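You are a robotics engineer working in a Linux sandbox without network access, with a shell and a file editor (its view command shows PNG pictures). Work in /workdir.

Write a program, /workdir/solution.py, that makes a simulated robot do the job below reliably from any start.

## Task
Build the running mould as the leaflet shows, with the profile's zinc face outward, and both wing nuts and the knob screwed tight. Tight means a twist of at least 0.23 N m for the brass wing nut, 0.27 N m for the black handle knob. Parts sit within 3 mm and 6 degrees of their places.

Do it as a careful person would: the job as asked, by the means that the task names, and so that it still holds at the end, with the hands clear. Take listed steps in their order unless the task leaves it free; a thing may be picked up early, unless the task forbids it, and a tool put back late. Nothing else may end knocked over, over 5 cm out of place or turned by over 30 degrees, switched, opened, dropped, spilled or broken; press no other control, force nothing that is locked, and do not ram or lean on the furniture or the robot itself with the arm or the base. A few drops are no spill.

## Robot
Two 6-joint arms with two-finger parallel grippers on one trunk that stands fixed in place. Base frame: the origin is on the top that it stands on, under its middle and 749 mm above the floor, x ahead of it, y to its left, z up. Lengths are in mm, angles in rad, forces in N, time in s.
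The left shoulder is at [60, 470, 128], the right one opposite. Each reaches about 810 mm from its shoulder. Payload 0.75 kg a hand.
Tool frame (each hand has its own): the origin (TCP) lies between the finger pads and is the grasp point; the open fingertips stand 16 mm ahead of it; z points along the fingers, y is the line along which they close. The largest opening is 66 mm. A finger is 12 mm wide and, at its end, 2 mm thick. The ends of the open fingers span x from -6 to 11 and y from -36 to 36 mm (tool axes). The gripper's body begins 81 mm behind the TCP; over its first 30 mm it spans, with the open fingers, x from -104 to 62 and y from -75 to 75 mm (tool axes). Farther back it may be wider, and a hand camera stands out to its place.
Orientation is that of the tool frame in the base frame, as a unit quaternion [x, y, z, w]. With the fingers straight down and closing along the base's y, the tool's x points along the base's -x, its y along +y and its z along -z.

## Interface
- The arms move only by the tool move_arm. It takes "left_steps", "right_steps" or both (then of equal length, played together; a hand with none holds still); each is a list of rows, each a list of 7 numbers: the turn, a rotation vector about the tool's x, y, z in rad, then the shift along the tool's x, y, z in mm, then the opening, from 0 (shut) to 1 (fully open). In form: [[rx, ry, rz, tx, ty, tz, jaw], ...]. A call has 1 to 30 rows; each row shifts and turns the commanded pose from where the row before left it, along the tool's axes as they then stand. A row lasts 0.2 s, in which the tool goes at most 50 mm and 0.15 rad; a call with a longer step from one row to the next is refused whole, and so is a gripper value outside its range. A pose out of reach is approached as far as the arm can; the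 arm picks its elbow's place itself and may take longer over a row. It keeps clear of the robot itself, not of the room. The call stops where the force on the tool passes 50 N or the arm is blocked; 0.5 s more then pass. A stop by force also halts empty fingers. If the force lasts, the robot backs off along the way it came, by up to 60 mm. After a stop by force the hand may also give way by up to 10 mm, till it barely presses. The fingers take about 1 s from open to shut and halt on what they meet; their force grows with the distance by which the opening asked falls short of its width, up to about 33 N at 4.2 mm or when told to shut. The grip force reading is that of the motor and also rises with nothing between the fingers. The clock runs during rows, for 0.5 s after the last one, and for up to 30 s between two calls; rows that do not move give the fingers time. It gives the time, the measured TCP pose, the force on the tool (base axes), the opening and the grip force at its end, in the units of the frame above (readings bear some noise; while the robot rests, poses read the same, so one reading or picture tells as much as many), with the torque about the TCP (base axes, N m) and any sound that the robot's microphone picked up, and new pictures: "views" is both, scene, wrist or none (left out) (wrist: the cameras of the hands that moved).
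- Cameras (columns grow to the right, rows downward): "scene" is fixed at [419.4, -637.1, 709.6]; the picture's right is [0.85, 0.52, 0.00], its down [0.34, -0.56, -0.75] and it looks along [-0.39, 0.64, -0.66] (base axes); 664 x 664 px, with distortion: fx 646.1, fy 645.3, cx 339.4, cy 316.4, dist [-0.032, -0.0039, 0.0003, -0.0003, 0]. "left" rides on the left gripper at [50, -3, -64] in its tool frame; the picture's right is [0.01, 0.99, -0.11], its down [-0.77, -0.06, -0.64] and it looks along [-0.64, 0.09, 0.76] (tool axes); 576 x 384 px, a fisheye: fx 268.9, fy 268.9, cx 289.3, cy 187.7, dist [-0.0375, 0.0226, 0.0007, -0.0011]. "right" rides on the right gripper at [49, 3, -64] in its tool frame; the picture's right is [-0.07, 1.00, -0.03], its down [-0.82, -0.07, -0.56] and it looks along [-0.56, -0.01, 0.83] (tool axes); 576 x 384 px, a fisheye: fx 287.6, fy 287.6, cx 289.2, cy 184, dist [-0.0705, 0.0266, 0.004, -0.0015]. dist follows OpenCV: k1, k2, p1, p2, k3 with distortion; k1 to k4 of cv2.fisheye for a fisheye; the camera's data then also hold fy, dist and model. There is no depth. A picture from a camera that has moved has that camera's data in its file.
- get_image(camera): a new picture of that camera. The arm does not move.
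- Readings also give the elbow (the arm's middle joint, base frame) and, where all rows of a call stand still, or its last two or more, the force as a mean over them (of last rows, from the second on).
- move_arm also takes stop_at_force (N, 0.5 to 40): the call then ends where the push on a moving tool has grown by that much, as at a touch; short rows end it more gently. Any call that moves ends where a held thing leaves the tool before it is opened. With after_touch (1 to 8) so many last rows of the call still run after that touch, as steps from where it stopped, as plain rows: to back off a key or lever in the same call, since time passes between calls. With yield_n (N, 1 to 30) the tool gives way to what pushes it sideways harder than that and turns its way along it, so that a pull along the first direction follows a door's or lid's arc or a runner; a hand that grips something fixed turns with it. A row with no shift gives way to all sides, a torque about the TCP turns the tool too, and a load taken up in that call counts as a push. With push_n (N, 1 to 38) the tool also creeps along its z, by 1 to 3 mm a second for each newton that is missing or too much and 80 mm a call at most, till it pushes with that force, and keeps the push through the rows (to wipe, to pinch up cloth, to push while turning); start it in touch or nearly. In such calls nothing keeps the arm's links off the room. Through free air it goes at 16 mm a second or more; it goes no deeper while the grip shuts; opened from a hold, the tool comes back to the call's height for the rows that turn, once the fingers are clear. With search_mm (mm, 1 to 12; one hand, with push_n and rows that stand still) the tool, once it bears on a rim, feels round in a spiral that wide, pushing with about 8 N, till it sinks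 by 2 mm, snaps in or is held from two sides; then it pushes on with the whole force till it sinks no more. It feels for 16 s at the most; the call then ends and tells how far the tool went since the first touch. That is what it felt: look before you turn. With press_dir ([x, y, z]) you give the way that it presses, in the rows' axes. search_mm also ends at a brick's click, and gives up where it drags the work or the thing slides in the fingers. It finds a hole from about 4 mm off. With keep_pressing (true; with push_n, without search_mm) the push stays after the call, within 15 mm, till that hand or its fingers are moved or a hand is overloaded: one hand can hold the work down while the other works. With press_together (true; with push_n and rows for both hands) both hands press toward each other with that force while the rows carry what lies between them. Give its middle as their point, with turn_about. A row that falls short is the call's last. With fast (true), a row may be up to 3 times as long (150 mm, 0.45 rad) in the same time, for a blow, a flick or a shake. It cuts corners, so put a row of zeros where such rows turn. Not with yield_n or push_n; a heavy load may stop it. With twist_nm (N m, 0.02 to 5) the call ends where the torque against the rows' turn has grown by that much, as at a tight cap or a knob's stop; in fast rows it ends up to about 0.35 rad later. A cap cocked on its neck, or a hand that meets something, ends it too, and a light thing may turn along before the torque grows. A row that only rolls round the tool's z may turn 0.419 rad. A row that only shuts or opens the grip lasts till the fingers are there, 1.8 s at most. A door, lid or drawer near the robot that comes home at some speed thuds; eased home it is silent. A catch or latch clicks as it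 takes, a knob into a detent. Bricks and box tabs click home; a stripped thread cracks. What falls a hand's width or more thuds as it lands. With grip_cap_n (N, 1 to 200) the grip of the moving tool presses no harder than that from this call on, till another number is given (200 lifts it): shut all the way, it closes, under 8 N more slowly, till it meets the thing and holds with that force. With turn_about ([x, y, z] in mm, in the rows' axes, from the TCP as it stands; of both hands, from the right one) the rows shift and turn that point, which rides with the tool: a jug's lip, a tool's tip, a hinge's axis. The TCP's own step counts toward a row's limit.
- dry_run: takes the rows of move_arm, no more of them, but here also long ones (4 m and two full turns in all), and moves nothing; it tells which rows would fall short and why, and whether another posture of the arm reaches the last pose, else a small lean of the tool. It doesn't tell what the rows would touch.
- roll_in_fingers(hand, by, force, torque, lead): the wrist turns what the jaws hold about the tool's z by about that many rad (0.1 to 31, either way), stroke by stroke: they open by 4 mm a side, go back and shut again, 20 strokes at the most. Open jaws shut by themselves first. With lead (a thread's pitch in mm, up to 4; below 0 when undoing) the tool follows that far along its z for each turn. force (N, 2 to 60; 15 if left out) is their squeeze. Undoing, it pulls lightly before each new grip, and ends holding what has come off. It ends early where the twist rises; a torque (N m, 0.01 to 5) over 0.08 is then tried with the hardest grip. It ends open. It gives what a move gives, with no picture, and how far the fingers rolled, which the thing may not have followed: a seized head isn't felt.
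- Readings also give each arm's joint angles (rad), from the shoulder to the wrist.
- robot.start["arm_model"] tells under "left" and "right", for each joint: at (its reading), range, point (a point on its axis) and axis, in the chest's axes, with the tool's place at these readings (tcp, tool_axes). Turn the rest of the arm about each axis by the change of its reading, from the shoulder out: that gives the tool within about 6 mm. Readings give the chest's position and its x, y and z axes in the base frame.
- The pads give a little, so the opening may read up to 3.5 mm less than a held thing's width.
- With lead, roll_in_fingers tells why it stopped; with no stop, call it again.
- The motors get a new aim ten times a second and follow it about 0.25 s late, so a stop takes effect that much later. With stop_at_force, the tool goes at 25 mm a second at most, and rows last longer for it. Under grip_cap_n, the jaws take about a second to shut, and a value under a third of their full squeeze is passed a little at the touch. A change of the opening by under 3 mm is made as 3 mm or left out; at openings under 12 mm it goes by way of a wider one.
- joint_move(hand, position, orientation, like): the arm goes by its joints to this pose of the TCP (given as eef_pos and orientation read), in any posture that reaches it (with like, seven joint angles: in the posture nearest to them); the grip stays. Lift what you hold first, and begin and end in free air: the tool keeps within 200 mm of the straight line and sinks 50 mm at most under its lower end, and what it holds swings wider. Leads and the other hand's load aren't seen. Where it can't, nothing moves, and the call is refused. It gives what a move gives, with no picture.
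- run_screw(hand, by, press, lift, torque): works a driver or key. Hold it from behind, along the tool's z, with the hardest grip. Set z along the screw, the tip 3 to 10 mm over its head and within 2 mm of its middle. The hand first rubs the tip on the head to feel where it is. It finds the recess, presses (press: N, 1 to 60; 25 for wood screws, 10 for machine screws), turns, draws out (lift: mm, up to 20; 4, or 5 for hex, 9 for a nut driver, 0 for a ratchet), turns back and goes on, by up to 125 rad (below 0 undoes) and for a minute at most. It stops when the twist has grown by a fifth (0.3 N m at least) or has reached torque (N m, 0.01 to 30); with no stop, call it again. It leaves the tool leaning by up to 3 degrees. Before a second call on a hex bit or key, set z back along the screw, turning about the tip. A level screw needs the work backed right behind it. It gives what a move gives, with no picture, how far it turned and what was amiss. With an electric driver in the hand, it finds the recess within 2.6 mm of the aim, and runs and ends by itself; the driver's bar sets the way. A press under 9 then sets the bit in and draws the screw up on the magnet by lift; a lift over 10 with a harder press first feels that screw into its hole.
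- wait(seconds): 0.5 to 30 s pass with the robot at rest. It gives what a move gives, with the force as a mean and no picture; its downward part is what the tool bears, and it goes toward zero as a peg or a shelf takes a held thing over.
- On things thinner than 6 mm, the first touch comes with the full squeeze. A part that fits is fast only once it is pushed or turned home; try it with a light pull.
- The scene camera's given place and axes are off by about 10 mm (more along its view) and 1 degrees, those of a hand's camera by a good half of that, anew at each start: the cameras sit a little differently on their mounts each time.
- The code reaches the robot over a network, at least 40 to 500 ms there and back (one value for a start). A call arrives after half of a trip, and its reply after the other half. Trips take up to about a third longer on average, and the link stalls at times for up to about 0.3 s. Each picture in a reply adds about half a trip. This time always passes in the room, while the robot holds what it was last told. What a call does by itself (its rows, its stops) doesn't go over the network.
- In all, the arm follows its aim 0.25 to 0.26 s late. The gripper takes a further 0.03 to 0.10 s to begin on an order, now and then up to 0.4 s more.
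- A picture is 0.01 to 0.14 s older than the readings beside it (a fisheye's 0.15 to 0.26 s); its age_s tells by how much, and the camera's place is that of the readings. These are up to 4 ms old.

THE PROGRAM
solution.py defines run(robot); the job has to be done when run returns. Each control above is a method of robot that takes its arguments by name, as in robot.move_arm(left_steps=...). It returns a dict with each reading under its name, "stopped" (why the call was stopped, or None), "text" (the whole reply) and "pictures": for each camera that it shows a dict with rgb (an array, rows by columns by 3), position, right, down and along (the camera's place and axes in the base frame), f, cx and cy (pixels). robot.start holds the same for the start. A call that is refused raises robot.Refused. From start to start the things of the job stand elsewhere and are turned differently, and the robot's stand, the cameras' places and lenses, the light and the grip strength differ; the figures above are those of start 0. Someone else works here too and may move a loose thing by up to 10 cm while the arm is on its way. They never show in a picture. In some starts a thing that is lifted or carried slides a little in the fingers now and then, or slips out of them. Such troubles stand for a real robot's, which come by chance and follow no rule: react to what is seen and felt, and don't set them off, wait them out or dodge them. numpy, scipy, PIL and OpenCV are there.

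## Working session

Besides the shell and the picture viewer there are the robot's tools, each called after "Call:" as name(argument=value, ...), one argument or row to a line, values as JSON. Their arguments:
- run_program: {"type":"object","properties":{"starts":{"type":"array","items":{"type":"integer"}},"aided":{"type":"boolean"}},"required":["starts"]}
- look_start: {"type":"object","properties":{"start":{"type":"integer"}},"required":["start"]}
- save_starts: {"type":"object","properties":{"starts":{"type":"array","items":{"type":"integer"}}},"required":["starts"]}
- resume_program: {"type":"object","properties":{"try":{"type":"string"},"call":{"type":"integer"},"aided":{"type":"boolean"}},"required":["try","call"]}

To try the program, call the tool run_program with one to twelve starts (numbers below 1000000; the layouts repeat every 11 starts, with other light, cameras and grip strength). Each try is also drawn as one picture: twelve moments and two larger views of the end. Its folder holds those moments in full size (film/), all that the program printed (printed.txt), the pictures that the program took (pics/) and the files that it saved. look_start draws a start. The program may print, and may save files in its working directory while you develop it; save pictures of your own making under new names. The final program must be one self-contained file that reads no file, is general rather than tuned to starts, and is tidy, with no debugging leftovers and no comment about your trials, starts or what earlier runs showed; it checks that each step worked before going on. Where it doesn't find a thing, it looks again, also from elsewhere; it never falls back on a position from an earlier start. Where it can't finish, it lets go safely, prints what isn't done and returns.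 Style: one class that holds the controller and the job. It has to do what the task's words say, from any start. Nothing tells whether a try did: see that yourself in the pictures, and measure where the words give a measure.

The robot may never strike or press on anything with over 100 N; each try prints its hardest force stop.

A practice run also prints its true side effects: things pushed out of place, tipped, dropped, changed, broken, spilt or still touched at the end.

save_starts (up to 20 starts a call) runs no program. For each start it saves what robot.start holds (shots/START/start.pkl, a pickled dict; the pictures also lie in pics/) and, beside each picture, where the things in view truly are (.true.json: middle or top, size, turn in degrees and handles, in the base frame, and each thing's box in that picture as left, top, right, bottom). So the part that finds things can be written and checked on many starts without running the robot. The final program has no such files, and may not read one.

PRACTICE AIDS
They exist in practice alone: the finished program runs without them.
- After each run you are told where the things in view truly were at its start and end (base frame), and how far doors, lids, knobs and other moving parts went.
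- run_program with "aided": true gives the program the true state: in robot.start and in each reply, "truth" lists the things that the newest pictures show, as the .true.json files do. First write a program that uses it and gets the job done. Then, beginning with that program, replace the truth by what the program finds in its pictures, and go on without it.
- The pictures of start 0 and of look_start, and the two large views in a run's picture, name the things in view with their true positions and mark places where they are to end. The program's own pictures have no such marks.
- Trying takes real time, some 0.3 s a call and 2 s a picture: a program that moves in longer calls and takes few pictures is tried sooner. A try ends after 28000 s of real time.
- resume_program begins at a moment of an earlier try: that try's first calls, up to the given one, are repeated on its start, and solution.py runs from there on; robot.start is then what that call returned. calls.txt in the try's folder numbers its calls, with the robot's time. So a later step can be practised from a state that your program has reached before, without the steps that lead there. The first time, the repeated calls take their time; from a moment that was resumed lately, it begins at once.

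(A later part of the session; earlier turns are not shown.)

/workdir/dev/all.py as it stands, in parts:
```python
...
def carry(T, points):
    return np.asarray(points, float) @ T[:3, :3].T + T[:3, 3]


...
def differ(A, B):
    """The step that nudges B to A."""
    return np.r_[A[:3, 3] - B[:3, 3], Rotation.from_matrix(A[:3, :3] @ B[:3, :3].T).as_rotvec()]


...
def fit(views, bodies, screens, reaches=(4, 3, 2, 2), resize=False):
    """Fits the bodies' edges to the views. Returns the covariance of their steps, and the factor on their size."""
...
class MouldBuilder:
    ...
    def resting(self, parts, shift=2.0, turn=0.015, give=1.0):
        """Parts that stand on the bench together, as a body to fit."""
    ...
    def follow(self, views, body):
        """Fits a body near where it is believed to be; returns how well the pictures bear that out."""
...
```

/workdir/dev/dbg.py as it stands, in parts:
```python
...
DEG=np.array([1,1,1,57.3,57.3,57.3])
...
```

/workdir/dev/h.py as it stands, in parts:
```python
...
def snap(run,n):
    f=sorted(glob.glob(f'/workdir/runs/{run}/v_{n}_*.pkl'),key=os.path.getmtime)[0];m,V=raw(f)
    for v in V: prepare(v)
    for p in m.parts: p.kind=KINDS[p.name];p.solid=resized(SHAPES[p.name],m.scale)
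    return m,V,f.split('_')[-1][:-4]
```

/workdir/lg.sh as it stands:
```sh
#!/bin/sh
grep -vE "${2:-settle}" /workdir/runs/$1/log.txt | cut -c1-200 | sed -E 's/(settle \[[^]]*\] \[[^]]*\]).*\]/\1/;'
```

```bash
cd /workdir; cat src/11_sight.py src/12_plan.py
```

```text
    # ------------------------------------------------------------ sight

    def imagine(self, arm, q):
        """The view from a posture, without its picture."""
        other = self.other(arm)
        balls = np.vstack([MAST_BALLS, self.balls(arm, q)[-10:], self.balls(other, self.joints(other))[-19:]])
        return Record(arm=arm, lens=arm.lens, mask=arm.field, slope=None, gap=self.gap(arm),
                      T=arm.base @ forward(q) @ arm.mount, doubt=np.repeat([0.5, 0.0015], 3), balls=balls,
                      screens=self.fixtures + fingers(self.tool(other), self.gap(other)))

    def look(self, arm):
        arm.lens = self.robot.get_image(camera=arm.name)["pictures"][arm.name]
        view = self.imagine(arm, true_joints(arm.errors, joint_readings(arm, arm.lens), arm.load))
        prepare(view)
        return view

    def vantages(self, arm, target, distance, rise, count):
        """Free postures from which a hand's camera faces a target, within these distances and elevations."""
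        arm.field = open_field(arm.lens, arm.mount, self.gap(arm))
        found = []
        for attempt in range(4000):
            along = rot(2, self.random.uniform(0, 2 * np.pi)) @ rot(1, self.random.uniform(*rise))[:, 0]
            right = unit(np.cross(along, UP))
            turn = np.column_stack([right, np.cross(along, right), along]) @ rot(2, self.random.uniform(0, 2 * np.pi))
            eye = target - along * (self.random.uniform(*distance) + attempt / 40)
            q = self.posture(arm, rigid(turn @ rot(0, -0.25), eye) @ inv(arm.mount))
            if q is not None and q[2] > 0.6 and abs(q[3]) < 1.7 and self.clearance(arm, q) > MARGIN + 8:
                found.append(q)
                if len(found) == count:
                    break
        return found

    def visit(self, arm, postures):
        """Goes to the first of the postures to which there is a way."""
        for q in postures[:4]:
            route = self.route(arm, q)
            if route:
                self.glide(arm, route)
                return True
        return False

    def resting(self, parts, shift=2.0, turn=0.015, give=1.0):
        """Parts that stand on the bench together, as a body to fit."""
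        first = parts[0]
        foot = self.bench + self.scale * first.kind.foot
        level = at(*first.pose[:2, 3], foot, yaw_of(first.pose)) @ inv(first.pose)
        for part in parts:
            part.pose = level @ part.pose
        lean = 0.02 if first.kind.foot else 0.0015 * give
        turn *= 12 if first.name == "nut" else 1
        return Record(parts=parts, pivot=at(*middle(first)[:2], foot, yaw_of(first.pose)), step=np.zeros(6),
                      spread=np.array([shift, shift, 0.5 * give, lean, lean, turn]))

    def gripped(self, arm):
        """The part in a hand, as a body to fit: it may slide and swing between the pads."""
        arm.held.pose = self.tool(arm) @ arm.grip
        spread = np.array([2, 0.5, 2, 0.015, 0.05, 0.15 if arm.held.name == "nut" else 0.015])
        return Record(parts=[arm.held], pivot=self.tool(arm) @ PADS, step=np.zeros(6), spread=spread)

    def follow(self, views, body):
        """Fits a body near where it is believed to be; returns how well the pictures bear that out."""
        start, results = [part.pose for part in body.parts], []
        for smears in ((), (3, 1.5, 1)):
            place(body.parts, start)
            hunt(views, body, self.parts, smears)
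            fit(views, [body], self.parts)
            results.append((support(views, body.parts, self.parts), [part.pose for part in body.parts], body.step))
        merit, poses, body.step = max(results, key=lambda result: result[0])
        place(body.parts, poses if merit > body.parts[0].kind.least else start)
        return merit

    def guesses(self, part, views, low, high):
        """Lists of poses at which a part may stand, the likeliest first."""
        foot = self.bench + self.scale * part.kind.foot
        if part.name == "plate":
            block = self.named("block")[0]
            yield [block.pose @ at(x * self.scale, 0, 0, turn) for x in (-15, 15) for turn in HALF_TURNS]
            return
        rivals = self.fixtures + [other for other in self.parts if other is not part and not other.kind.foot
                                  and not (part.kind.foot and other.name == "block")]
        for poses in sightings(views, part.solid, self.scale * part.kind.rim, foot, low, high, part.kind.guesses):
            centre = middle(Record(solid=part.solid, pose=poses[0]))
            if norm(centre[:2]) > 45 and all(distance_to(thing, centre[None]) > 4 for thing in rivals):
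                yield poses

    def find(self, part, views, low=(-230, -460), high=(410, 460)):
        """Seeks a part in a rectangle of the bench; returns whether it is there."""
        best = (-1, part.pose)
        for poses in islice(self.guesses(part, views, low, high), 6):
            near = sorted(views, key=lambda view: norm(view.T[:2, 3] - poses[0][:2, 3]))[:12]
            for part.pose in poses:
                best = max(best, (self.follow(near, self.resting([part])), part.pose), key=lambda trial: trial[0])
            if best[0] > 1.4 * part.kind.least:
                break
        part.pose = best[1]
        return best[0] > part.kind.least

    def gauge(self, views):
        """Finds the size of the parts, roughly, by a brace."""
        brace, trials = new_part("brace", 1), []
        for (pose,) in list(islice(self.guesses(brace, views, (-230, -460), (410, 460)), 2)):
            for scale in np.arange(0.88, 1.13, 0.02):
                brace = new_part("brace", scale, pose)
                body = self.resting([brace])
                body.spread[0] = 8
                hunt(views, body, [])
                trials.append((support(views, [brace], []), scale))
        self.scale = max(trials, default=(0, 1.0))[1]

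    def overlook(self, target):
        """Views from high over a place, taken by the nearest free hand."""
        arm = min(self.arms, key=lambda arm: (arm.held is not None, norm(arm.base[:3, 3] - target)))
        if not self.other(arm).held:
            self.park(self.other(arm))
        views = []
        for _ in range(4):
            postures = self.vantages(arm, np.r_[target[:2], 30], (260, 320), (1.05, 1.5), 12)
            postures.sort(key=lambda q: -min((stride(q - joint_readings(arm, view.lens)) for view in views), default=0))
            if self.visit(arm, postures):
                views.append(self.look(arm))
        return views

    def relocate(self, part):
        """Looks for a part that isn't where it was believed to be: round that place, then all over the bench."""
        centre = middle(part)
        if not (self.find(part, self.overlook(centre), centre[:2] - 270, centre[:2] + 270)
                or self.find(part, self.survey())):
            raise RuntimeError(f"the {part.name} is nowhere to be seen")

    def survey(self):
        views = []
        for arm in self.arms:
            self.park(arm)
        for arm in self.arms:
            for q in SURVEY * arm.mirror:
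                self.glide(arm, [q])
                views.append(self.look(arm))
                views[-1].bracket = inv(self.reading(arm)) @ camera_pose(arm.lens)
            self.park(arm)
        return views

    def calibrate(self, views):
        """Finds the arms' errors, the bench and the leaflet; returns whether the bench's grain sufficed."""
        for arm in self.arms:
            seats = [differ(view.bracket, arm.bracket) for view in views if view.arm is arm]
            arm.bracket = nudge(arm.bracket, np.median(seats, 0))
        self.bench, marks = adjust(self.arms, views)
        if len(marks) < 500:
            return False
        self.bench_edges = ConvexHull(marks).equations
        for view in views:
            prepare(view)
            view.doubt = np.repeat([0.1, 0.0003], 3)
        self.fixtures.append(Record(solid=LEAFLET, pose=leaflet_foot(views, self.bench) @ LEAFLET_LEAN))
        return True

    def take_stock(self, views):
        """Finds all parts and their size."""
        self.gauge(views)
        for name in ("brace", "brace", "slipper", "stock", "block", "pin", "plate", "knob", "nut", "nut"):
            part = new_part(name, self.scale)
            if not self.find(part, views):
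                self.relocate(part)
            self.parts.append(part)
        large = [part for part in self.parts if part.name in ("brace", "slipper", "stock")]
        self.scale *= fit(views, [self.resting([part]) for part in large], self.parts, resize=True)[1]
        for part in self.parts:
            part.solid = resized(SHAPES[part.name], self.scale)
        fit(views, [self.resting([part]) for part in self.parts], self.parts)

    def named(self, name):
        return [part for part in self.parts if part.name == name and not among(part, self.mould)]

    # ------------------------------------------------------------ choosing grips and places

    def sized(self, pose):
        return rigid(pose[:3, :3], self.scale * pose[:3, 3])

    def seats(self, step):
        """The poses that a step's part may take in the mould."""
        return [self.mould[0].pose @ self.sized(step.seat) @ at(yaw=turn) for turn in KINDS[step.kind].alike]

    def grasps(self, part):
        """Tool poses in the part's frame, each with a mark against it."""
        for (rank, hold), spin, tilt in product(enumerate(part.kind.holds), part.kind.spins, part.kind.tilts):
            tips = rigid(rot(2, spin) @ DOWN @ rot(1, tilt), self.scale * np.array(hold) + (0, 0, 5 * abs(tilt)))
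            yield tips @ at(-part.kind.off, 0, -TIPS), 0.15 * ((rank + 1) // 2) + 1.5 * abs(tilt)

    def awkwardness(self, arm, tool, part, lift, limit, turns=(0,)):
        """How hard it is to bring a hand straight down to a pose at a part: from 0, and infinite over the limit."""
        if limit < 0 or norm(tool[:3, 3] - HAND * tool[:3, 2] - arm.base[:3, 3]) > 600:
            return np.inf
        low, high = self.posture(arm, at(z=5) @ tool), self.posture(arm, at(z=lift) @ tool)
        if low is None or high is None or stride(low - high) > 250 + 2 * lift:
            return np.inf
        cost = 5 * max(0, 0.9 - high[2])**2 + max(0, abs(low[5]) - 2.6)
        turned = [low + turn * ROLL for turn in turns]
        if cost > limit or not all(self.allowed(arm, q) for q in turned):
            return np.inf
        gap = self.scale * part.kind.width + 2 * SIDE_GAP
        room = self.room(np.vstack([self.balls(arm, q, gap)[:-4] for q in turned + [(low + high) / 2, high]]), [part],
                         MAST_BALLS + (0, 0, 0, 12))
        return np.inf if room < 0 or self.meets_base(arm, low) else cost + 3 * np.exp(-room / 1.5)

    def meets_base(self, arm, q):
        """Whether the robot would hold the hand off the arm's own base in this posture, or just beyond it."""
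        tool, key = forward(q), (arm.name, *q.round(2))
        if norm(tool[:2, 3]) < 215 and key not in self.held_off:
            beyond = inverse(at(*-8 * unit(tool[:2, 3]), -10) @ tool)
            way = [self.command(arm, q) for q in np.linspace(arm.q, beyond, 12)]
            self.held_off[key] = "last pose" in self.robot.dry_run(**{arm.name + "_steps": self.rows(arm, way)})["text"]
        return self.held_off.get(key, False)

    def plan(self, part, seats, lift, turns=(0,)):
        """The best way to take a part where it stands and lower it onto one of the seats, or None."""
        best = Record(cost=99)
        for (grasp, mark), arm in product(sorted(self.grasps(part), key=lambda pair: pair[1]), self.arms):
            mark += self.awkwardness(arm, part.pose @ grasp, part, 60, best.cost - mark - 0.1)
            for seat in seats if mark < best.cost else ():
                cost = mark + self.awkwardness(arm, seat @ grasp, part, lift + 20, best.cost - mark - 0.1, turns)
                if cost < best.cost:
                    best = Record(cost=cost, arm=arm, grasp=grasp, seat=seat)
        return best if best.cost < 99 else None

    def plan_step(self, step, part):
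        return self.plan(part, self.seats(step), self.scale * step.entries[0], STROKE if step.twist else (0,))

    def on_bench(self, points):
        """How far points lie within the part of the bench that was seen."""
        return -(points[..., :2] @ self.bench_edges[:, :2].T + self.bench_edges[:, 2]).max(-1)

    def stake_out(self, pose):
        self.site = [new_part(name, self.scale, pose) for name in ("slipper", "stock")]

    def in_the_way(self, part):
        """Whether a loose part stands on the site, or so near that the mould would keep the hand from it."""
        if part.name not in ("stock", "brace", "nut", "knob") or among(part, self.mould):
            return False
        site = self.site[:1] if part.name == "stock" else self.site
        return any(distance_to(thing, carry(part.pose, part.solid.spots)).min() < 10
                   or distance_to(thing, middle(part)[None]) < 48 for thing in site)

    def rehearse(self, site):
        """What it would cost to build the mould with the slipper at this pose."""
        poses, slipper = [part.pose for part in self.parts], self.named("slipper")[0]
        self.stake_out(site)
        cost, self.mould = 0, [slipper]
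        for part in filter(self.in_the_way, self.parts):
            cost, part.pose = cost + 1 + (part.name != "nut"), at(z=-1000)
        if site is not slipper.pose:
            move = self.plan(slipper, [site], 10)
            cost, slipper.pose = cost + (1 + move.cost if move else np.inf), site
        for step in STEPS:
            if cost == np.inf:
                break
            plans = [(self.plan_step(step, part), part) for part in self.named(step.kind)]
            plan, part = min(plans, key=lambda pair: pair[0].cost if pair[0] else np.inf)
            if plan is None and not part.kind.foot:
                cost, part.pose = cost + (part.pose[2, 3] > -1000), self.seats(step)[0]
                plan = self.plan_step(step, part)
            cost, part.pose = cost + (plan.cost if plan else np.inf), self.seats(step)[0]
            self.mould.append(part)
        place(self.parts, poses)
        self.mould = []
        return cost

    def choose_site(self):
        """A pose for the slipper at which the mould has room and every part can be brought to it."""
        slipper = self.named("slipper")[0]
        sites = np.array([at(x, y, self.bench, yaw) for x, y, yaw in product(
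            range(-40, 341, 15), range(-180, 181, 15), np.radians(range(0, 360, 10)))])

        def spread_out(points):
            return self.scale * np.array(points) @ sites[:, :3, :3].transpose(0, 2, 1) + sites[:, None, :3, 3]

        def strain(points, name, reach):
            shoulder = min((arm.base[:3, 3] for arm in self.arms), key=lambda p: norm(p - middle(self.named(name)[0])))
            return ((norm((spread_out(points) - shoulder)[..., :2], axis=2) - reach).clip(0) / 50)**2

        cost = (strain([(0, 0, 0), (70, -12, 0)], "pin", 500).sum(1)
                + strain([(82, 44, 0), (82, -44, 0)], "brace", 520).clip(0, 1.2).sum(1)
                + strain([(0, STUD_Y, 0), (0, -STUD_Y, 0), (STUD_X, 0, 0)], "knob", 480).clip(0, 1.2).sum(1))
        feet = spread_out([(0, 100, 0), (0, -100, 0), (216, 0, 0)])
        studs = spread_out([(0, STUD_Y, 0), (0, -STUD_Y, 0), (STUD_X, 0, 0), (70, 0, 0)])
        keep = (cost < 7) & (self.on_bench(feet).min(1) > 0) & (norm(studs[..., :2], axis=2).min(1) > 85)
        sites, cost = sites[keep], cost[keep]
        border = spread_out([(x, y, 10) for x in (-20, 20) for y in range(-110, 111, 20)]
                            + [(x, y, 10) for x in range(-42, 229, 18) for y in (9, -9 - 14 * (x > 0))])
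        room = norm(border[..., :2], axis=2).min(1) - 53
        for thing in self.fixtures + self.named("block"):
            room = np.minimum(room, distance_to(thing, border.reshape(-1, 3)).reshape(border.shape[:2]).min(1))
        tight = np.where(room > 6, 2 * np.exp(-room / 10), np.inf)
        for part in self.named("nut") + self.named("brace") + self.named("knob"):
            cost += norm((border - middle(part))[..., :2], axis=2).min(1) < 48
        trials = []
        self.stake_out(slipper.pose)
        if self.room(cloud(self.site[1].solid, slipper.pose), [p for p in self.parts if p.name != "block"]) > 10:
            trials.append((self.rehearse(slipper.pose), slipper.pose))
        for k in np.argsort(cost + tight + self.random.uniform(0, 0.7, len(cost)))[:300]:
            if sum(trial[0] < np.inf for trial in trials) < 25:
                trials.append((self.rehearse(sites[k]) + tight[k], sites[k]))
        cost, site = min(trials, key=lambda trial: trial[0], default=(np.inf, None))
        if cost == np.inf:
            raise RuntimeError("there is no room to build the mould")
        self.stake_out(site)
        return site

    def choose_spot(self, part):
        """A plan that sets a part down clear of the site, where it can be taken to its seat."""
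        home, mould = part.pose, self.mould
        step = [step for step in STEPS if step.kind == part.name][-len(self.named(part.name))]
        self.mould, found = mould or self.site[:1], []
        for attempt in range(6000):
            spot = at(*self.random.uniform((-100, -340), (340, 340)), self.bench, self.random.uniform(0, 2 * np.pi))
            ghost = new_part(part.name, self.scale, spot)
            balls = cloud(ghost.solid, spot)
            if (self.on_bench(balls).min() < 15 or abs(balls[:, 1]).max() > 355 or self.in_the_way(ghost)
                    or self.room(balls, [part]) < 45 - attempt / 200):
                continue
            move, part.pose = self.plan(part, [spot], 10), spot
            onward, part.pose = move and self.plan_step(step, part), home
            if onward:
                found.append((move.cost + onward.cost, move))
            if len(found) == 8:
                break
        self.mould = mould
        if not found:
            raise RuntimeError(f"there is no place to set the {part.name} down")
        return min(found, key=lambda pair: pair[0])[1]
```

```bash
cd /workdir; cat src/13_hand.py src/14_build.py src/99_run.py; cat dev/r1.py dev/r2.py dev/dbg.py dev/log.py
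```

```text
    # ------------------------------------------------------------ fine motion

    def line(self, arm, lift, pace):
        """Rows that go straight up or down from the pose last asked for."""
        start = arm.base @ forward(arm.q - arm.lead)
        return [inverse(inv(arm.base) @ at(z=z) @ start) + arm.lead
                for z in np.linspace(0, lift, 2 + int(abs(lift) / pace))[1:]]

    def rise(self, arm, lift):
        self.play(arm, self.line(arm, lift, 6))

    def jaws(self, arm, opening):
        arm.opening = min(opening, OPEN)
        self.play(arm, [arm.q] * 4)

    def settle(self, arm, tool, keys, tolerance):
        """Comes down to a pose afresh until, for all the joints' friction, key points of the tool are over their places."""
        goal = inverse(inv(arm.base) @ tool)
        back = inverse(inv(arm.base) @ at(z=12) @ tool) - SLACK
        for attempt in range(10):
            self.hop(arm, back + arm.lead)
            self.hop(arm, goal + arm.lead)
            miss = goal - self.joints(arm)
            off = carry(self.tool(arm), keys) - carry(tool, keys)
            self.note("settle", off[:, :2].ravel(), differ(self.tool(arm), tool)[2:] * (1, 1e3, 1e3, 1e3), miss * 1e3, arm.lead * 1e3, self.reply["t"])
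            if norm(off[:, :2], axis=1).max() < tolerance * (1 + attempt / 8) and norm(miss) < 0.03 * tolerance * (1 + attempt / 8):
                return
            arm.lead = (arm.lead + miss * max(0.5, 1 - attempt / 4)).clip(-0.04, 0.04)
        raise RuntimeError(f"the {arm.name} hand doesn't get to its place")

    def lower(self, arm, height, force):
        """Lowers the tool to a height, or till it meets something; returns how far short of it the tool is."""
        for spare in (5, 0, 0):
            short = self.tool(arm)[2, 3] - height
            if short > spare + 0.7:
                rows = self.line(arm, spare - short, 2)
                stopped = self.play(arm, rows + rows[-1:], stop_at_force=force)
                self.note("lower", self.tool(arm)[:3, 3] - (0, 0, height), np.array(self.reply[arm.name + "_ft_force"]), bool(stopped))
                if stopped:
                    break
        return self.tool(arm)[2, 3] - height

    def approach(self, arm, tool):
        """Travels to a little way over a pose."""
        for lift in (25, 15, 5):
            q = self.posture(arm, at(z=lift) @ tool)
            if q is not None and q[2] > 0.55:
                return self.travel(arm, q)
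        raise RuntimeError(f"the {arm.name} arm can't reach its work")

    # ------------------------------------------------------------ handling

    def own_view(self, arm):
        """A view whose camera is taken as exact, so that things are placed as this hand will meet them."""
        view = self.look(arm)
        view.doubt = view.doubt / 100
        return view

    def take(self, part, plan):
        """Picks a part up; returns whether it is in the hand."""
        arm, width = plan.arm, self.scale * part.kind.width
        clear = at(z=part.solid.boxes[:, 1, 2].max() - carry(plan.grasp, (0, 0, TIPS))[2] + 8)
        clear[2, 3] = min(clear[2, 3], 38)
        self.park(self.other(arm))
        arm.opening = OPEN
        self.approach(arm, clear @ part.pose @ plan.grasp)
        for tolerance in (1.5, 0.6):
            if self.follow([self.own_view(arm)], self.resting([part], give=2)) < part.kind.least:
                return False
            self.settle(arm, clear @ part.pose @ plan.grasp, [(0, 0, TIPS)], tolerance)
        self.jaws(arm, width + 2 * SIDE_GAP)
        if self.lower(arm, (part.pose @ plan.grasp)[2, 3], 6) < 4:
            self.jaws(arm, 0)
            self.note("grip", self.gap(arm), width, self.reply[arm.name + "_grip_force"])
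            if -4.5 < self.gap(arm) - width < 2:
                slid = differ(inv(self.tool(arm)) @ part.pose @ plan.grasp, np.eye(4)) * (1, 0, 1, 0, 1, 0)
                arm.held, arm.grip = part, nudge(np.eye(4), slid) @ inv(plan.grasp)
                arm.load = part.kind.mass * self.scale**3
        if not arm.held:
            self.jaws(arm, width + 2 * SIDE_GAP)
        self.rise(arm, 45)
        return self.holding(arm)

    def holding(self, arm):
        if arm.held and self.gap(arm) < max(0.8, self.scale * arm.held.kind.width - 5):
            arm.held, arm.load = None, 0.0
        return arm.held is not None

    def let_go(self, arm):
        self.jaws(arm, self.gap(arm) + 2 * SIDE_GAP + 3)
        arm.held, arm.load = None, 0.0
        self.rise(arm, 45)
        self.jaws(arm, OPEN)

    def check_grip(self, arm):
        merit = self.follow([self.own_view(arm)], self.gripped(arm))
        arm.grip = inv(self.tool(arm)) @ arm.held.pose
        return merit

    def put_down(self, arm, spot):
        part = arm.held
        self.check_grip(arm)
        self.approach(arm, at(z=12) @ spot @ inv(arm.grip))
        self.check_grip(arm)
        tool = spot @ inv(arm.grip)
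        self.settle(arm, at(z=12) @ tool, [(0, 0, TIPS)], 1.5)
        self.lower(arm, tool[2, 3] - 4, 6)
        self.let_go(arm)
        return self.follow([self.look(arm)], self.resting([part])) > part.kind.least

    def post_watcher(self, arm, keys):
        """Brings the other hand to where its camera best shows how the held part stands to the mould."""
        arm.held.pose = self.tool(arm) @ arm.grip
        watcher, poses = self.other(arm), [part.pose for part in self.parts]
        if watcher.opening < OPEN:
            self.jaws(watcher, OPEN)
        points = carry(arm.held.pose, keys)
        arm.field = open_field(arm.lens, arm.mount, self.gap(arm))

        def uncertainty(q):
            bodies = [self.gripped(arm), self.resting(self.mould, give=2)]
            covariance = fit([self.imagine(arm, self.joints(arm)), self.imagine(watcher, q)], bodies, self.parts, (2,))[0]
            place(self.parts, poses)
            rates = np.hstack([sign * body_rates(Record(points=points.repeat(3, 0), rates=np.tile(np.diag([1, 1, 0.5]), (len(points), 1))),
                                                 body.pivot) for sign, body in zip((1, -1), bodies)])
            return np.trace(rates @ covariance @ rates.T)

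        postures = self.vantages(watcher, points.mean(0), (110, 200), (0.2, 0.9), 24)
        return self.visit(watcher, sorted(postures, key=uncertainty))

    def measure(self, arm, watched):
        """Finds the held part and the mould in new pictures."""
        views = [self.own_view(arm)] + ([self.look(self.other(arm))] if watched else [])
        bodies = [self.gripped(arm), self.resting(self.mould, give=2)]
        for body in bodies:
            if self.follow(views, body) < body.parts[0].kind.least:
                raise RuntimeError(f"the {body.parts[0].name} isn't where it was")
        fit(views, bodies, self.parts, (3, 2, 2))
        arm.grip = inv(self.tool(arm)) @ arm.held.pose

    def insert(self, arm, step, seat):
        """Lowers the held part onto its seat, given on the slipper; returns whether it got there."""
        part, entry = arm.held, self.scale * step.entries[0]
        keys = self.scale * np.array(part.kind.keys)

        def tool(lift):
            return self.mould[0].pose @ at(z=lift) @ seat @ inv(arm.grip)

        self.check_grip(arm)
        self.approach(arm, tool(entry + 8))
        self.settle(arm, tool(entry + 12), carry(arm.grip, keys), 1.5)
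        watched = self.post_watcher(arm, keys)
        for attempt in range(4):
            for _ in range(5):
                self.measure(arm, watched)
                off = carry(inv(self.mould[0].pose @ seat) @ part.pose, keys) - keys
                self.note("off", off.ravel(), differ(part.pose, self.mould[0].pose @ seat)[3:] * 1e3)
                if norm(off[:, :2], axis=1).max() < 0.6:
                    break
                self.settle(arm, tool(entry + 8), carry(arm.grip, keys), 0.45)
            end = entry - 3 if step.twist else 0
            short = self.lower(arm, tool(end - 4)[2, 3], 8) - 4
            self.measure(arm, watched)
            off = carry(inv(self.mould[0].pose @ seat) @ part.pose, keys) - keys
            self.note("down", short, off.ravel(), differ(part.pose, self.mould[0].pose @ seat)[3:] * 1e3)
            if off[:, 2].max() < end + 5:
                return True
            self.rise(arm, entry + 10 - off[:, 2].min())
        return False

    # ------------------------------------------------------------ screwing

    def steady(self, arm, stud):
        """Sets the other hand's fingertips against the mould, where they keep it from turning about a stud."""
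        helper, found = self.other(arm), []
        swept = np.vstack([self.balls(arm, arm.q + turn * ROLL) for turn in STROKE])
        edges = np.vstack([carry(part.pose, part.solid.spots) for part in self.mould[:2]])
        edges = edges[np.abs(edges[:, 2] - self.bench - self.scale * TOP) < 7]
        self.jaws(helper, 0)

        def play_left(balls, turn):
            points = carry(stud @ at(yaw=turn) @ inv(stud), balls[:, :3])
            return min((distance_to(part, points) - balls[:, 3]).min() for part in self.mould[:3])

        for attempt in range(12000):
            edge = self.random.choice(edges)
            ahead, reach = unit(np.cross(edge - stud[:3, 3], UP)), edge - helper.base[:3, 3]
            heading, lean, spin = self.random.uniform((-1, 0, 0), (1, 1.2, 2 * np.pi))
            turn = rot(2, np.arctan2(reach[1], reach[0]) + heading) @ rot(1, np.pi - lean) @ rot(2, spin)
            tool = rigid(turn, edge + self.random.uniform(3, 25) * ahead - 22 * UP) @ at(z=-TIPS)
            q, off = self.posture(helper, tool), self.posture(helper, at(*15 * ahead + 10 * UP) @ tool)
            if q is None or off is None or q[2] < 0.65:
                continue
            balls = self.balls(helper, q)[:-4]
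            lever = (play_left(balls[:22], -0.05) - play_left(balls[:22], 0)) / 0.05
            if (lever > 65 and abs(play_left(balls[:22], 0)) < 1 and play_left(balls[:22], 0.08) < -5
                    and self.room(balls, self.mould[:3] + [arm.held], np.vstack([MAST_BALLS, swept]) + (0, 0, 0, 14)) > 4
                    and self.room(self.balls(helper, off)[:-4], [arm.held]) > 9):
                found.append((lever, q, off))
            if len(found) == 10:
                break
        for lever, q, off in sorted(found, key=lambda choice: -choice[0]):
            if self.visit(helper, [off]):
                self.note("steady", attempt, len(found), lever, q)
                self.hop(helper, q)
                return off
        raise RuntimeError("the other hand can't get to the mould to steady it")

    def twist(self, arm):
        return self.reply[arm.name + "_ft_torque"][2]

    def screw(self, arm, step):
        """Screws the held part down its stud, half a turn at a time, and tightens it."""
        part, width = arm.held, self.scale * arm.held.kind.width
        stud = self.mould[0].pose @ self.sized(step.seat)
        aside = self.steady(arm, stud)
        goal = inverse(inv(arm.base) @ rigid(rot(2, yaw_of(self.tool(arm)) + np.pi) @ DOWN,
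                                             carry(stud, (0, 0, TIPS + self.scale * part.kind.holds[0][2] + 3.5))))
        self.hop(arm, arm.q - arm.lead)
        self.roll(arm, np.pi, 0.11)
        arm.held, arm.load, idle = None, 0.0, [self.twist(arm)]
        for stroke in range(24):
            self.jaws(arm, OPEN - 10)
            self.roll(arm, -np.pi, 0.39)
            arm.q = arm.q + 0.5 * (goal - self.joints(arm)) * (1 - ROLL)
            self.jaws(arm, width + part.kind.fork)
            stopped = self.roll(arm, np.pi, 0.11, twist_nm=0.2)
            self.note("stroke", self.tool(arm)[:3, 3] - (arm.base @ forward(goal))[:3, 3], self.gap(arm), self.twist(arm), np.array(self.reply[arm.name + "_ft_force"]))
            if stopped:
                break
            idle.append(self.twist(arm))
        for _ in range(10):
            self.roll(arm, 0.02, 0.02)
            self.note("tight", self.joints(arm)[5], self.gap(arm), self.twist(arm) - np.median(idle), np.array(self.reply[arm.name + "_ft_force"]))
            if self.twist(arm) - np.median(idle) > step.twist:
                break
        self.roll(arm, -0.03, 0.02)
        self.jaws(arm, OPEN - 10)
        self.hop(self.other(arm), aside)
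        part.pose = rigid(rot(2, yaw_of(self.tool(arm)) + 0.5), stud[:3, 3])

    # ------------------------------------------------------------ the build

    def set_up(self):
        for arm in self.arms:
            self.hop(arm, arm.q)
        views = self.survey()
        if not self.calibrate(views):
            raise RuntimeError("the bench's grain doesn't show")
        self.take_stock(views)

    def shift(self, part, planner):
        """Moves a part to another place on the bench."""
        for attempt in range(4):
            plan = planner(part)
            if self.take(part, plan) and self.put_down(plan.arm, plan.seat):
                return
            self.relocate(part)
        raise RuntimeError(f"the {part.name} can't be moved")

    def lay_slipper(self):
        site, slipper = self.choose_site(), self.named("slipper")[0]
        for part in filter(self.in_the_way, self.parts):
            self.shift(part, self.choose_spot)
        if site is not slipper.pose:
            self.shift(slipper, lambda part: self.plan(part, [site], 10))
        self.mould = [slipper]
        self.stake_out(slipper.pose)

    def fetch(self, step):
        for attempt in range(5):
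            plans = [(self.plan_step(step, part), part) for part in self.named(step.kind)]
            plan, part = min(plans, key=lambda pair: pair[0].cost if pair[0] else np.inf)
            if plan is None:
                self.shift(part, self.choose_spot)
            elif self.take(part, plan):
                return plan
            else:
                self.relocate(part)
        raise RuntimeError(f"the {step.name} can't be picked up")

    def mount(self, step):
        plan = self.fetch(step)
        arm, part = plan.arm, plan.arm.held
        if not self.insert(arm, step, inv(self.mould[0].pose) @ plan.seat):
            raise RuntimeError(f"the {step.name} doesn't go in")
        if step.twist:
            self.screw(arm, step)
        self.let_go(arm)
        self.mould.append(part)

def run(robot):
    import pickle
    m = MouldBuilder(robot)
    views = m.survey()
    m.robot = None
    pickle.dump((m.__dict__, views), open("survey.pkl", "wb"))
def run(robot):
    m=MouldBuilder(Spy(robot))
    try:
        m.set_up();m.lay_slipper()
        for st in STEPS: m.mount(st)
        for a in m.arms: m.park(a)
    except Exception:
        import traceback;print(traceback.format_exc()[-300:])
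def run(robot):
    m=restore(robot,'/workdir/runs/008_start4/ck_140.pkl')
    try:
        for st in STEPS[2:5]: m.mount(st)
        st=STEPS[5];plan=m.fetch(st);print(m.insert(plan.arm,st,inv(m.mould[0].pose)@plan.seat),plan.arm.q)
    except Exception:
        import traceback;print(traceback.format_exc()[-400:])
"""development hooks: logging, overlays, checkpoints.  exec'd after the sources."""
import pickle as _pk, time as _time, os as _os
from PIL import Image as _Image
np.set_printoptions(precision=2, suppress=True, linewidth=200)
DEG=np.array([1,1,1,57.3,57.3,57.3])
def draw(v,parts,k=2,show=None):
    im=cv2.resize((255*(v.lens['rgb']/255)**.7*(.7+.3*v.mask[...,None])).astype(np.uint8),None,fx=k,fy=k,interpolation=cv2.INTER_CUBIC)
    for e in outlines([v],show or parts,parts):
        for p in ((e.pixels+.5)*k-.5).round().astype(int): im[p[1],p[0]]=(0,255,255)
    return im
def slim(v): return Record(**{k:x for k,x in vars(v).items() if k not in('tone','slope','edges','mask')})
class Spy:
    def __init__(s,r,n=0): s.r=r;s.n=n;s.Refused=r.Refused;s.start=r.start;s.truth=None
    def __getattr__(s,k):
        def f(**a):
            s.n+=1
            try: r=getattr(s.r,k)(**a)
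            except s.Refused as e: print('   refused',s.n,k,str(e)[:200],file=open('log.txt','a'));raise
            s.truth=r.get('truth',s.truth)
            if r.get('stopped') and 'as much as was asked' not in r['stopped']: print('   !',s.n,k,r['stopped'][:200],file=open('log.txt','a'))
            extra=[l for l in r['text'].split('\n') if not l.startswith(('t:','left','right','chest','stopped','truth'))]
            if extra and k not in('get_image','dry_run'): print('   ?',s.n,k,' | '.join(extra)[:300],file=open('log.txt','a'))
            return r
        return f
def hook(name,after):
    f=getattr(MouldBuilder,name)
    def g(self,*a,**k):
        r=f(self,*a,**k);after(self,r,*a,**k);return r
    setattr(MouldBuilder,name,g)
def xyzt(T): return np.r_[T[:3,3],np.degrees(yaw_of(T))].round(1)
def ckpt(m,tag):
    d=dict(m.__dict__,robot=None,views=None);_pk.dump((d,m.robot.n),open(f'ck_{m.robot.n}.pkl','wb'));m.note('== checkpoint',tag,'t',m.reply['t'],'cpu %.0f'%_time.process_time())
def restore(robot,f):
    d,n=_pk.load(open(f,'rb'));m=MouldBuilder.__new__(MouldBuilder);m.__dict__=d;m.robot=Spy(robot,n) if robot else None
    m.__dict__.setdefault('held_off',{})
    for p in m.parts: p.kind=KINDS[p.name];p.solid=resized(SHAPES[p.name],m.scale)
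    return m
"""logging hooks for dev runs"""
def _fmt(x):
    if isinstance(x,np.ndarray): return '['+' '.join('%.1f'%v for v in x.ravel())+']'
    return '%.2f'%x if isinstance(x,float) else str(x)
def _note(m,*a): print(' ',getattr(m.robot,'n',0),*map(_fmt,a),file=open('log.txt','a'))
MouldBuilder.note=_note
def _snap(m,views,tag,show=None):
    n=getattr(m.robot,'n',0)
    _pk.dump((dict(m.__dict__,robot=None,views=None,reply={k:x for k,x in m.reply.items() if k!='pictures'}),[slim(v) for v in views]),open(f'v_{n}_{tag}.pkl','wb'))
_follow=MouldBuilder.follow
def _f(m,views,body,*a,**k):
    p=body.parts[0].pose
    if len(views)<3: _snap(m,views,body.parts[0].name)
    r=_follow(m,views,body,*a,**k)
    if len(views)<3: m.note('follow',body.parts[0].name,len(views),float(r),body.step*DEG)
    return r
MouldBuilder.follow=_f
hook('find',lambda m,r,p,*a:m.note('find',p.name,r,xyzt(p.pose)))
hook('calibrate',lambda m,r,V:m.note('bench',m.bench))
hook('take_stock',lambda m,r,V:m.note('scale',float(m.scale)))
hook('choose_site',lambda m,r:m.note('site',xyzt(r)))
hook('take',lambda m,r,p,pl:m.note('take',p.name,r,pl.arm.name,'tilt',np.degrees(np.arccos(-pl.grasp[2,2])),pl.cost))
hook('post_watcher',lambda m,r,arm,k:m.note('watcher',r,(m.tool(m.other(arm))@m.other(arm).mount)[:3,3]-carry(arm.held.pose,k).mean(0)))
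hook('set_up',lambda m,r:ckpt(m,'set_up'))
hook('lay_slipper',lambda m,r:ckpt(m,'slipper'))
hook('insert',lambda m,r,arm,st,seat:ckpt(m,'inserted '+st.name))
hook('mount',lambda m,r,st:ckpt(m,st.name))
```

View /workdir/start0/pics/000_scene.png

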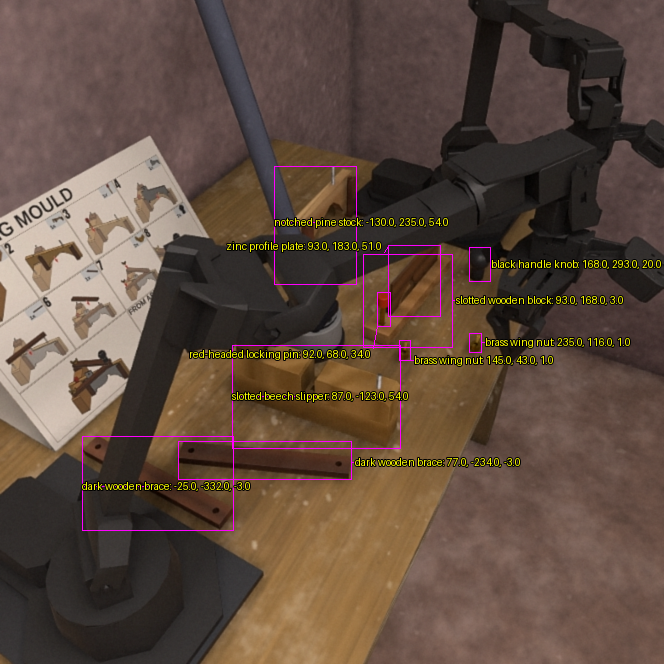

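```bash
cd /workdir; ls runs; ./lg.sh 017_start4 | tail -40; cat dev/h.py dev/v.py dev/site_.py dev/sub.py; du -sh runs; df -h /workdir | tail -1
```

```text
002_start1
003_start10
004_start10
004_start2
005_start2
006_start7
007_start0
007_start1
007_start10
007_start2
007_start3
007_start4
007_start5
007_start6
007_start7
007_start8
007_start9
008_start4
009_start4
010_start4
011_start4
012_start4
013_start4
014_start4
015_start4
016_start4
017_start4
  235 grip 15.20 16.69 32.10
  236 take pin True right tilt 0.00 0.03
  237 follow pin 1 1.14 [-0.2 0.3 0.6 0.8 0.5 0.0]
  243 watcher True [91.4 57.8 111.7]
  245 follow pin 2 0.92 [-0.0 0.1 -0.8 -0.1 -0.2 -0.0]
  245 follow slipper 2 0.88 [-0.1 0.7 -0.0 0.0 -0.1 -0.0]
  245 off [1.2 -1.2 67.2] [4.5 -2.1 0.5]
  251 follow pin 2 0.84 [0.6 0.0 0.2 0.1 0.1 -0.0]
  251 follow slipper 2 0.93 [0.0 -0.1 -0.1 0.0 -0.1 -0.0]
  251 off [0.0 -0.8 62.2] [-0.2 4.3 1.0]
  261 follow pin 2 0.87 [0.1 0.1 -0.4 0.0 -0.2 0.0]
  261 follow slipper 2 0.88 [0.1 0.1 -0.2 0.0 -0.1 -0.0]
  261 off [-0.1 -0.5 62.8] [-0.3 -3.0 -0.8]
  263 lower [173.3 27.7 4.3] [-0.1 2.5 4.3] False
  264 lower [173.5 27.1 3.3] [1.8 6.7 2.7] True
  266 follow pin 2 0.97 [-0.7 0.1 0.1 0.0 2.5 0.0]
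  266 follow slipper 2 0.80 [0.4 0.3 -0.1 0.1 -0.0 -0.1]
  266 down -0.67 [0.2 -2.9 -1.1] [9.5 39.5 -1.9]
  266 == checkpoint inserted pin t 414.90 cpu 62
  269 == checkpoint pin t 423.70 cpu 62
  274 follow plate 1 0.40 [-1.4 0.0 0.1 0.6 -0.5 -0.7]
  277 follow plate 1 0.50 [3.3 -2.5 -0.7 0.2 0.1 -0.6]
  281 lower [207.9 -112.0 6.1] [-0.2 2.3 3.3] False
  282 lower [207.6 -112.2 -0.2] [-0.3 1.0 2.4] False
  283 grip 4.00 4.71 32.60
  284 take plate True right tilt 0.00 0.00
  285 follow plate 1 0.95 [-0.7 -0.1 1.1 -0.0 -1.8 0.2]
  291 watcher True [112.9 110.9 120.0]
  293 follow plate 2 0.98 [0.8 0.1 -0.2 0.1 1.9 -0.4]
  293 follow slipper 2 1.01 [0.4 -0.6 -0.2 0.1 -0.1 -0.0]
  293 off [2.2 -0.1 85.4 2.1 1.5 89.5] [-25.0 9.9 9.9]
  301 follow plate 2 0.98 [0.1 0.1 0.9 -0.2 0.1 0.0]
  301 follow slipper 2 0.99 [0.1 -0.0 -0.3 0.1 -0.1 -0.0]
  301 off [-0.1 -0.2 82.1 -0.1 -0.8 82.2] [0.5 4.0 -4.3]
  315 follow plate 2 0.91 [-0.5 0.0 -0.9 -0.2 -0.1 -0.1]
  315 follow slipper 2 0.93 [-0.3 -0.1 -0.2 0.1 -0.1 -0.0]
  315 off [-0.3 -0.2 84.1 -0.3 0.3 83.6] [2.5 -2.3 3.4]
  317 lower [137.4 -24.0 6.4] [0.2 3.2 5.3] False
  318 lower [137.3 -23.8 0.6] [0.1 4.2 10.6] False
  320 follow plate 2 0.13 [-6.9 0.7 0.5 0.5 -0.6 0.4]
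import glob,pickle,time,os,sys
exec(compile(''.join(open(f).read() for f in sorted(glob.glob('/workdir/src/*.py'))),'/workdir/dev/all.py','exec'))
open('/workdir/dev/all.py','w').write(''.join(open(f).read() for f in sorted(glob.glob('/workdir/src/*.py'))))
from common import tile
from lay import things
from PIL import Image
def raw(f):
    d,V=pickle.load(open(f,'rb'));m=MouldBuilder.__new__(MouldBuilder);m.__dict__=d;return m,V
def load(s): return raw(f'/workdir/dev/cal{s}.pkl')
def truth(s):
    out=[]
    for t in things(s):
        k=[k for k in list(SHAPES)+['leaflet'] if t['name'].endswith(k)][0];out.append((k,at(*t['centre'][:2],t['foot_top_z'][0],np.radians(t['yaw'])),t['size']))
    sc=[z[0]/268 for k,p,z in out if k=='stock'][0]
    return [(k,p@at(-92.5*sc,7*sc) if k=='stock' else p) for k,p,z in out],sc
exec(open('/workdir/dev/dbg.py').read())
MouldBuilder.note=lambda m,*a:None
def snap(run,n):
    f=sorted(glob.glob(f'/workdir/runs/{run}/v_{n}_*.pkl'),key=os.path.getmtime)[0];m,V=raw(f)
    for v in V: prepare(v)
    for p in m.parts: p.kind=KINDS[p.name];p.solid=resized(SHAPES[p.name],m.scale)
    return m,V,f.split('_')[-1][:-4]
from h import *
ims=[]
for n in sys.argv[2:]:
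    m,V,name=snap(sys.argv[1],n)
    ims+=[draw(v,m.parts,1.25) for v in V]
tile(ims,2,'a.png')
from h import *
W=np.full((3*300,4*400,3),255,np.uint8)
hook('rehearse',lambda m,r,s:m.C.append(r))
for s in range(11):
    m,_=raw(f'found{s}.pkl');m.site=[];m.C=[];t=time.time()
    for p in m.parts: p.kind=KINDS[p.name]
    S=m.choose_site();way=[p for p in m.parts if m.in_the_way(p)];print(s,'%.0fs'%(time.time()-t),len(m.C),'%.1f'%min(m.C),xyzt(S),[p.name for p in way],end=' ')
    o=np.array([200+400*(s%4),190+300*(s//4)]);px=lambda p:(o-.4*np.array(p)[...,1::-1]).astype(np.int32)
    def dr(t,c):
        for b in t.solid.boxes: cv2.polylines(W,[cv2.convexHull(px(carry(t.pose,box(*b.T))))],True,c)
    for t in m.parts+m.fixtures: dr(t,(0,0,0))
    for t in m.site: dr(t,(0,160,0))
    g=level_grid((-250,-480),(450,480),0,5).reshape(-1,3);g=px(g[abs(m.on_bench(g))<3]);W[g[:,1],g[:,0]]=(255,0,255);cv2.circle(W,px([0,0,0]),21,(0,0,255));cv2.putText(W,str(s),o+[-190,-160],0,.8,(0,0,0))
    for p in way: p.pose=m.choose_spot(p).seat;dr(p,(255,0,0))
    m.mould=m.named('slipper');m.mould[0].pose=S
    for st in STEPS:
        pl,p=min([(m.plan_step(st,p),p) for p in m.named(st.kind)],key=lambda x:x[0].cost if x[0] else 99)
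        if not pl:
            try: p.pose=m.choose_spot(p).seat;dr(p,(0,0,255));pl=m.plan_step(st,p);print('*',end='')
            except RuntimeError as e: print(e);break
        print('%s:%s%.1f/%d'%(p.name,pl.arm.name[0],pl.cost,round(np.degrees(np.arccos(-pl.grasp[2,2])))),end=' ');p.pose=pl.seat;m.mould.append(p)
    print()
Image.fromarray(W).save('a.png')
def sub(path,*pairs):
    path='/workdir/src/'+path+'.py' if '/' not in path else path
    s=open(path).read()
    for a,b in zip(pairs[::2],pairs[1::2]):
        assert s.count(a)==1,(s.count(a),a)
        s=s.replace(a,b)
    open(path,'w').write(s)
1.3G	runs
/dev/vda        252G  3.2G   78G   4% /
```

```bash
cd /workdir/dev; cat > t.py <<'E'
from h import *
for n in (251,266,293,301,315):
    m,V,name=snap('017_start4',n)
    a,b=m.mould[:2];d0=differ(inv(a.pose)@b.pose,np.eye(4))*DEG
    m.follow(V,m.resting(m.mould,give=2))
    fit(V,[m.resting([a],give=2),m.resting([b],give=2)],m.parts)
    print(n,d0,differ(inv(a.pose)@b.pose,np.eye(4))*DEG,carry(inv(a.pose)@b.pose,(200*m.scale,0,0)))
E
python3 t.py
```

```text
251 [-0.77 -0.5  -0.11 -0.07  0.19 -0.15] [-0.41 -0.58 -0.34 -0.02 -0.04 -0.09] [188.17  -0.88  -0.22]
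266 [-0.77 -0.5  -0.11 -0.07  0.19 -0.15] [-0.1  -0.41  0.09 -0.01  0.13 -0.21] [188.48  -1.1   -0.34]
293 [-0.77 -0.5  -0.11 -0.07  0.19 -0.15] [ 0.2  -0.28  0.12  0.12  0.06 -0.15] [188.78  -0.77  -0.07]
301 [-0.77 -0.5  -0.11 -0.07  0.19 -0.15] [ 0.18 -0.35  0.1   0.1   0.07 -0.17] [188.76  -0.91  -0.12]
315 [-0.77 -0.5  -0.11 -0.07  0.19 -0.15] [ 0.2  -0.29  0.1   0.1   0.06 -0.17] [188.77  -0.86  -0.09]
```

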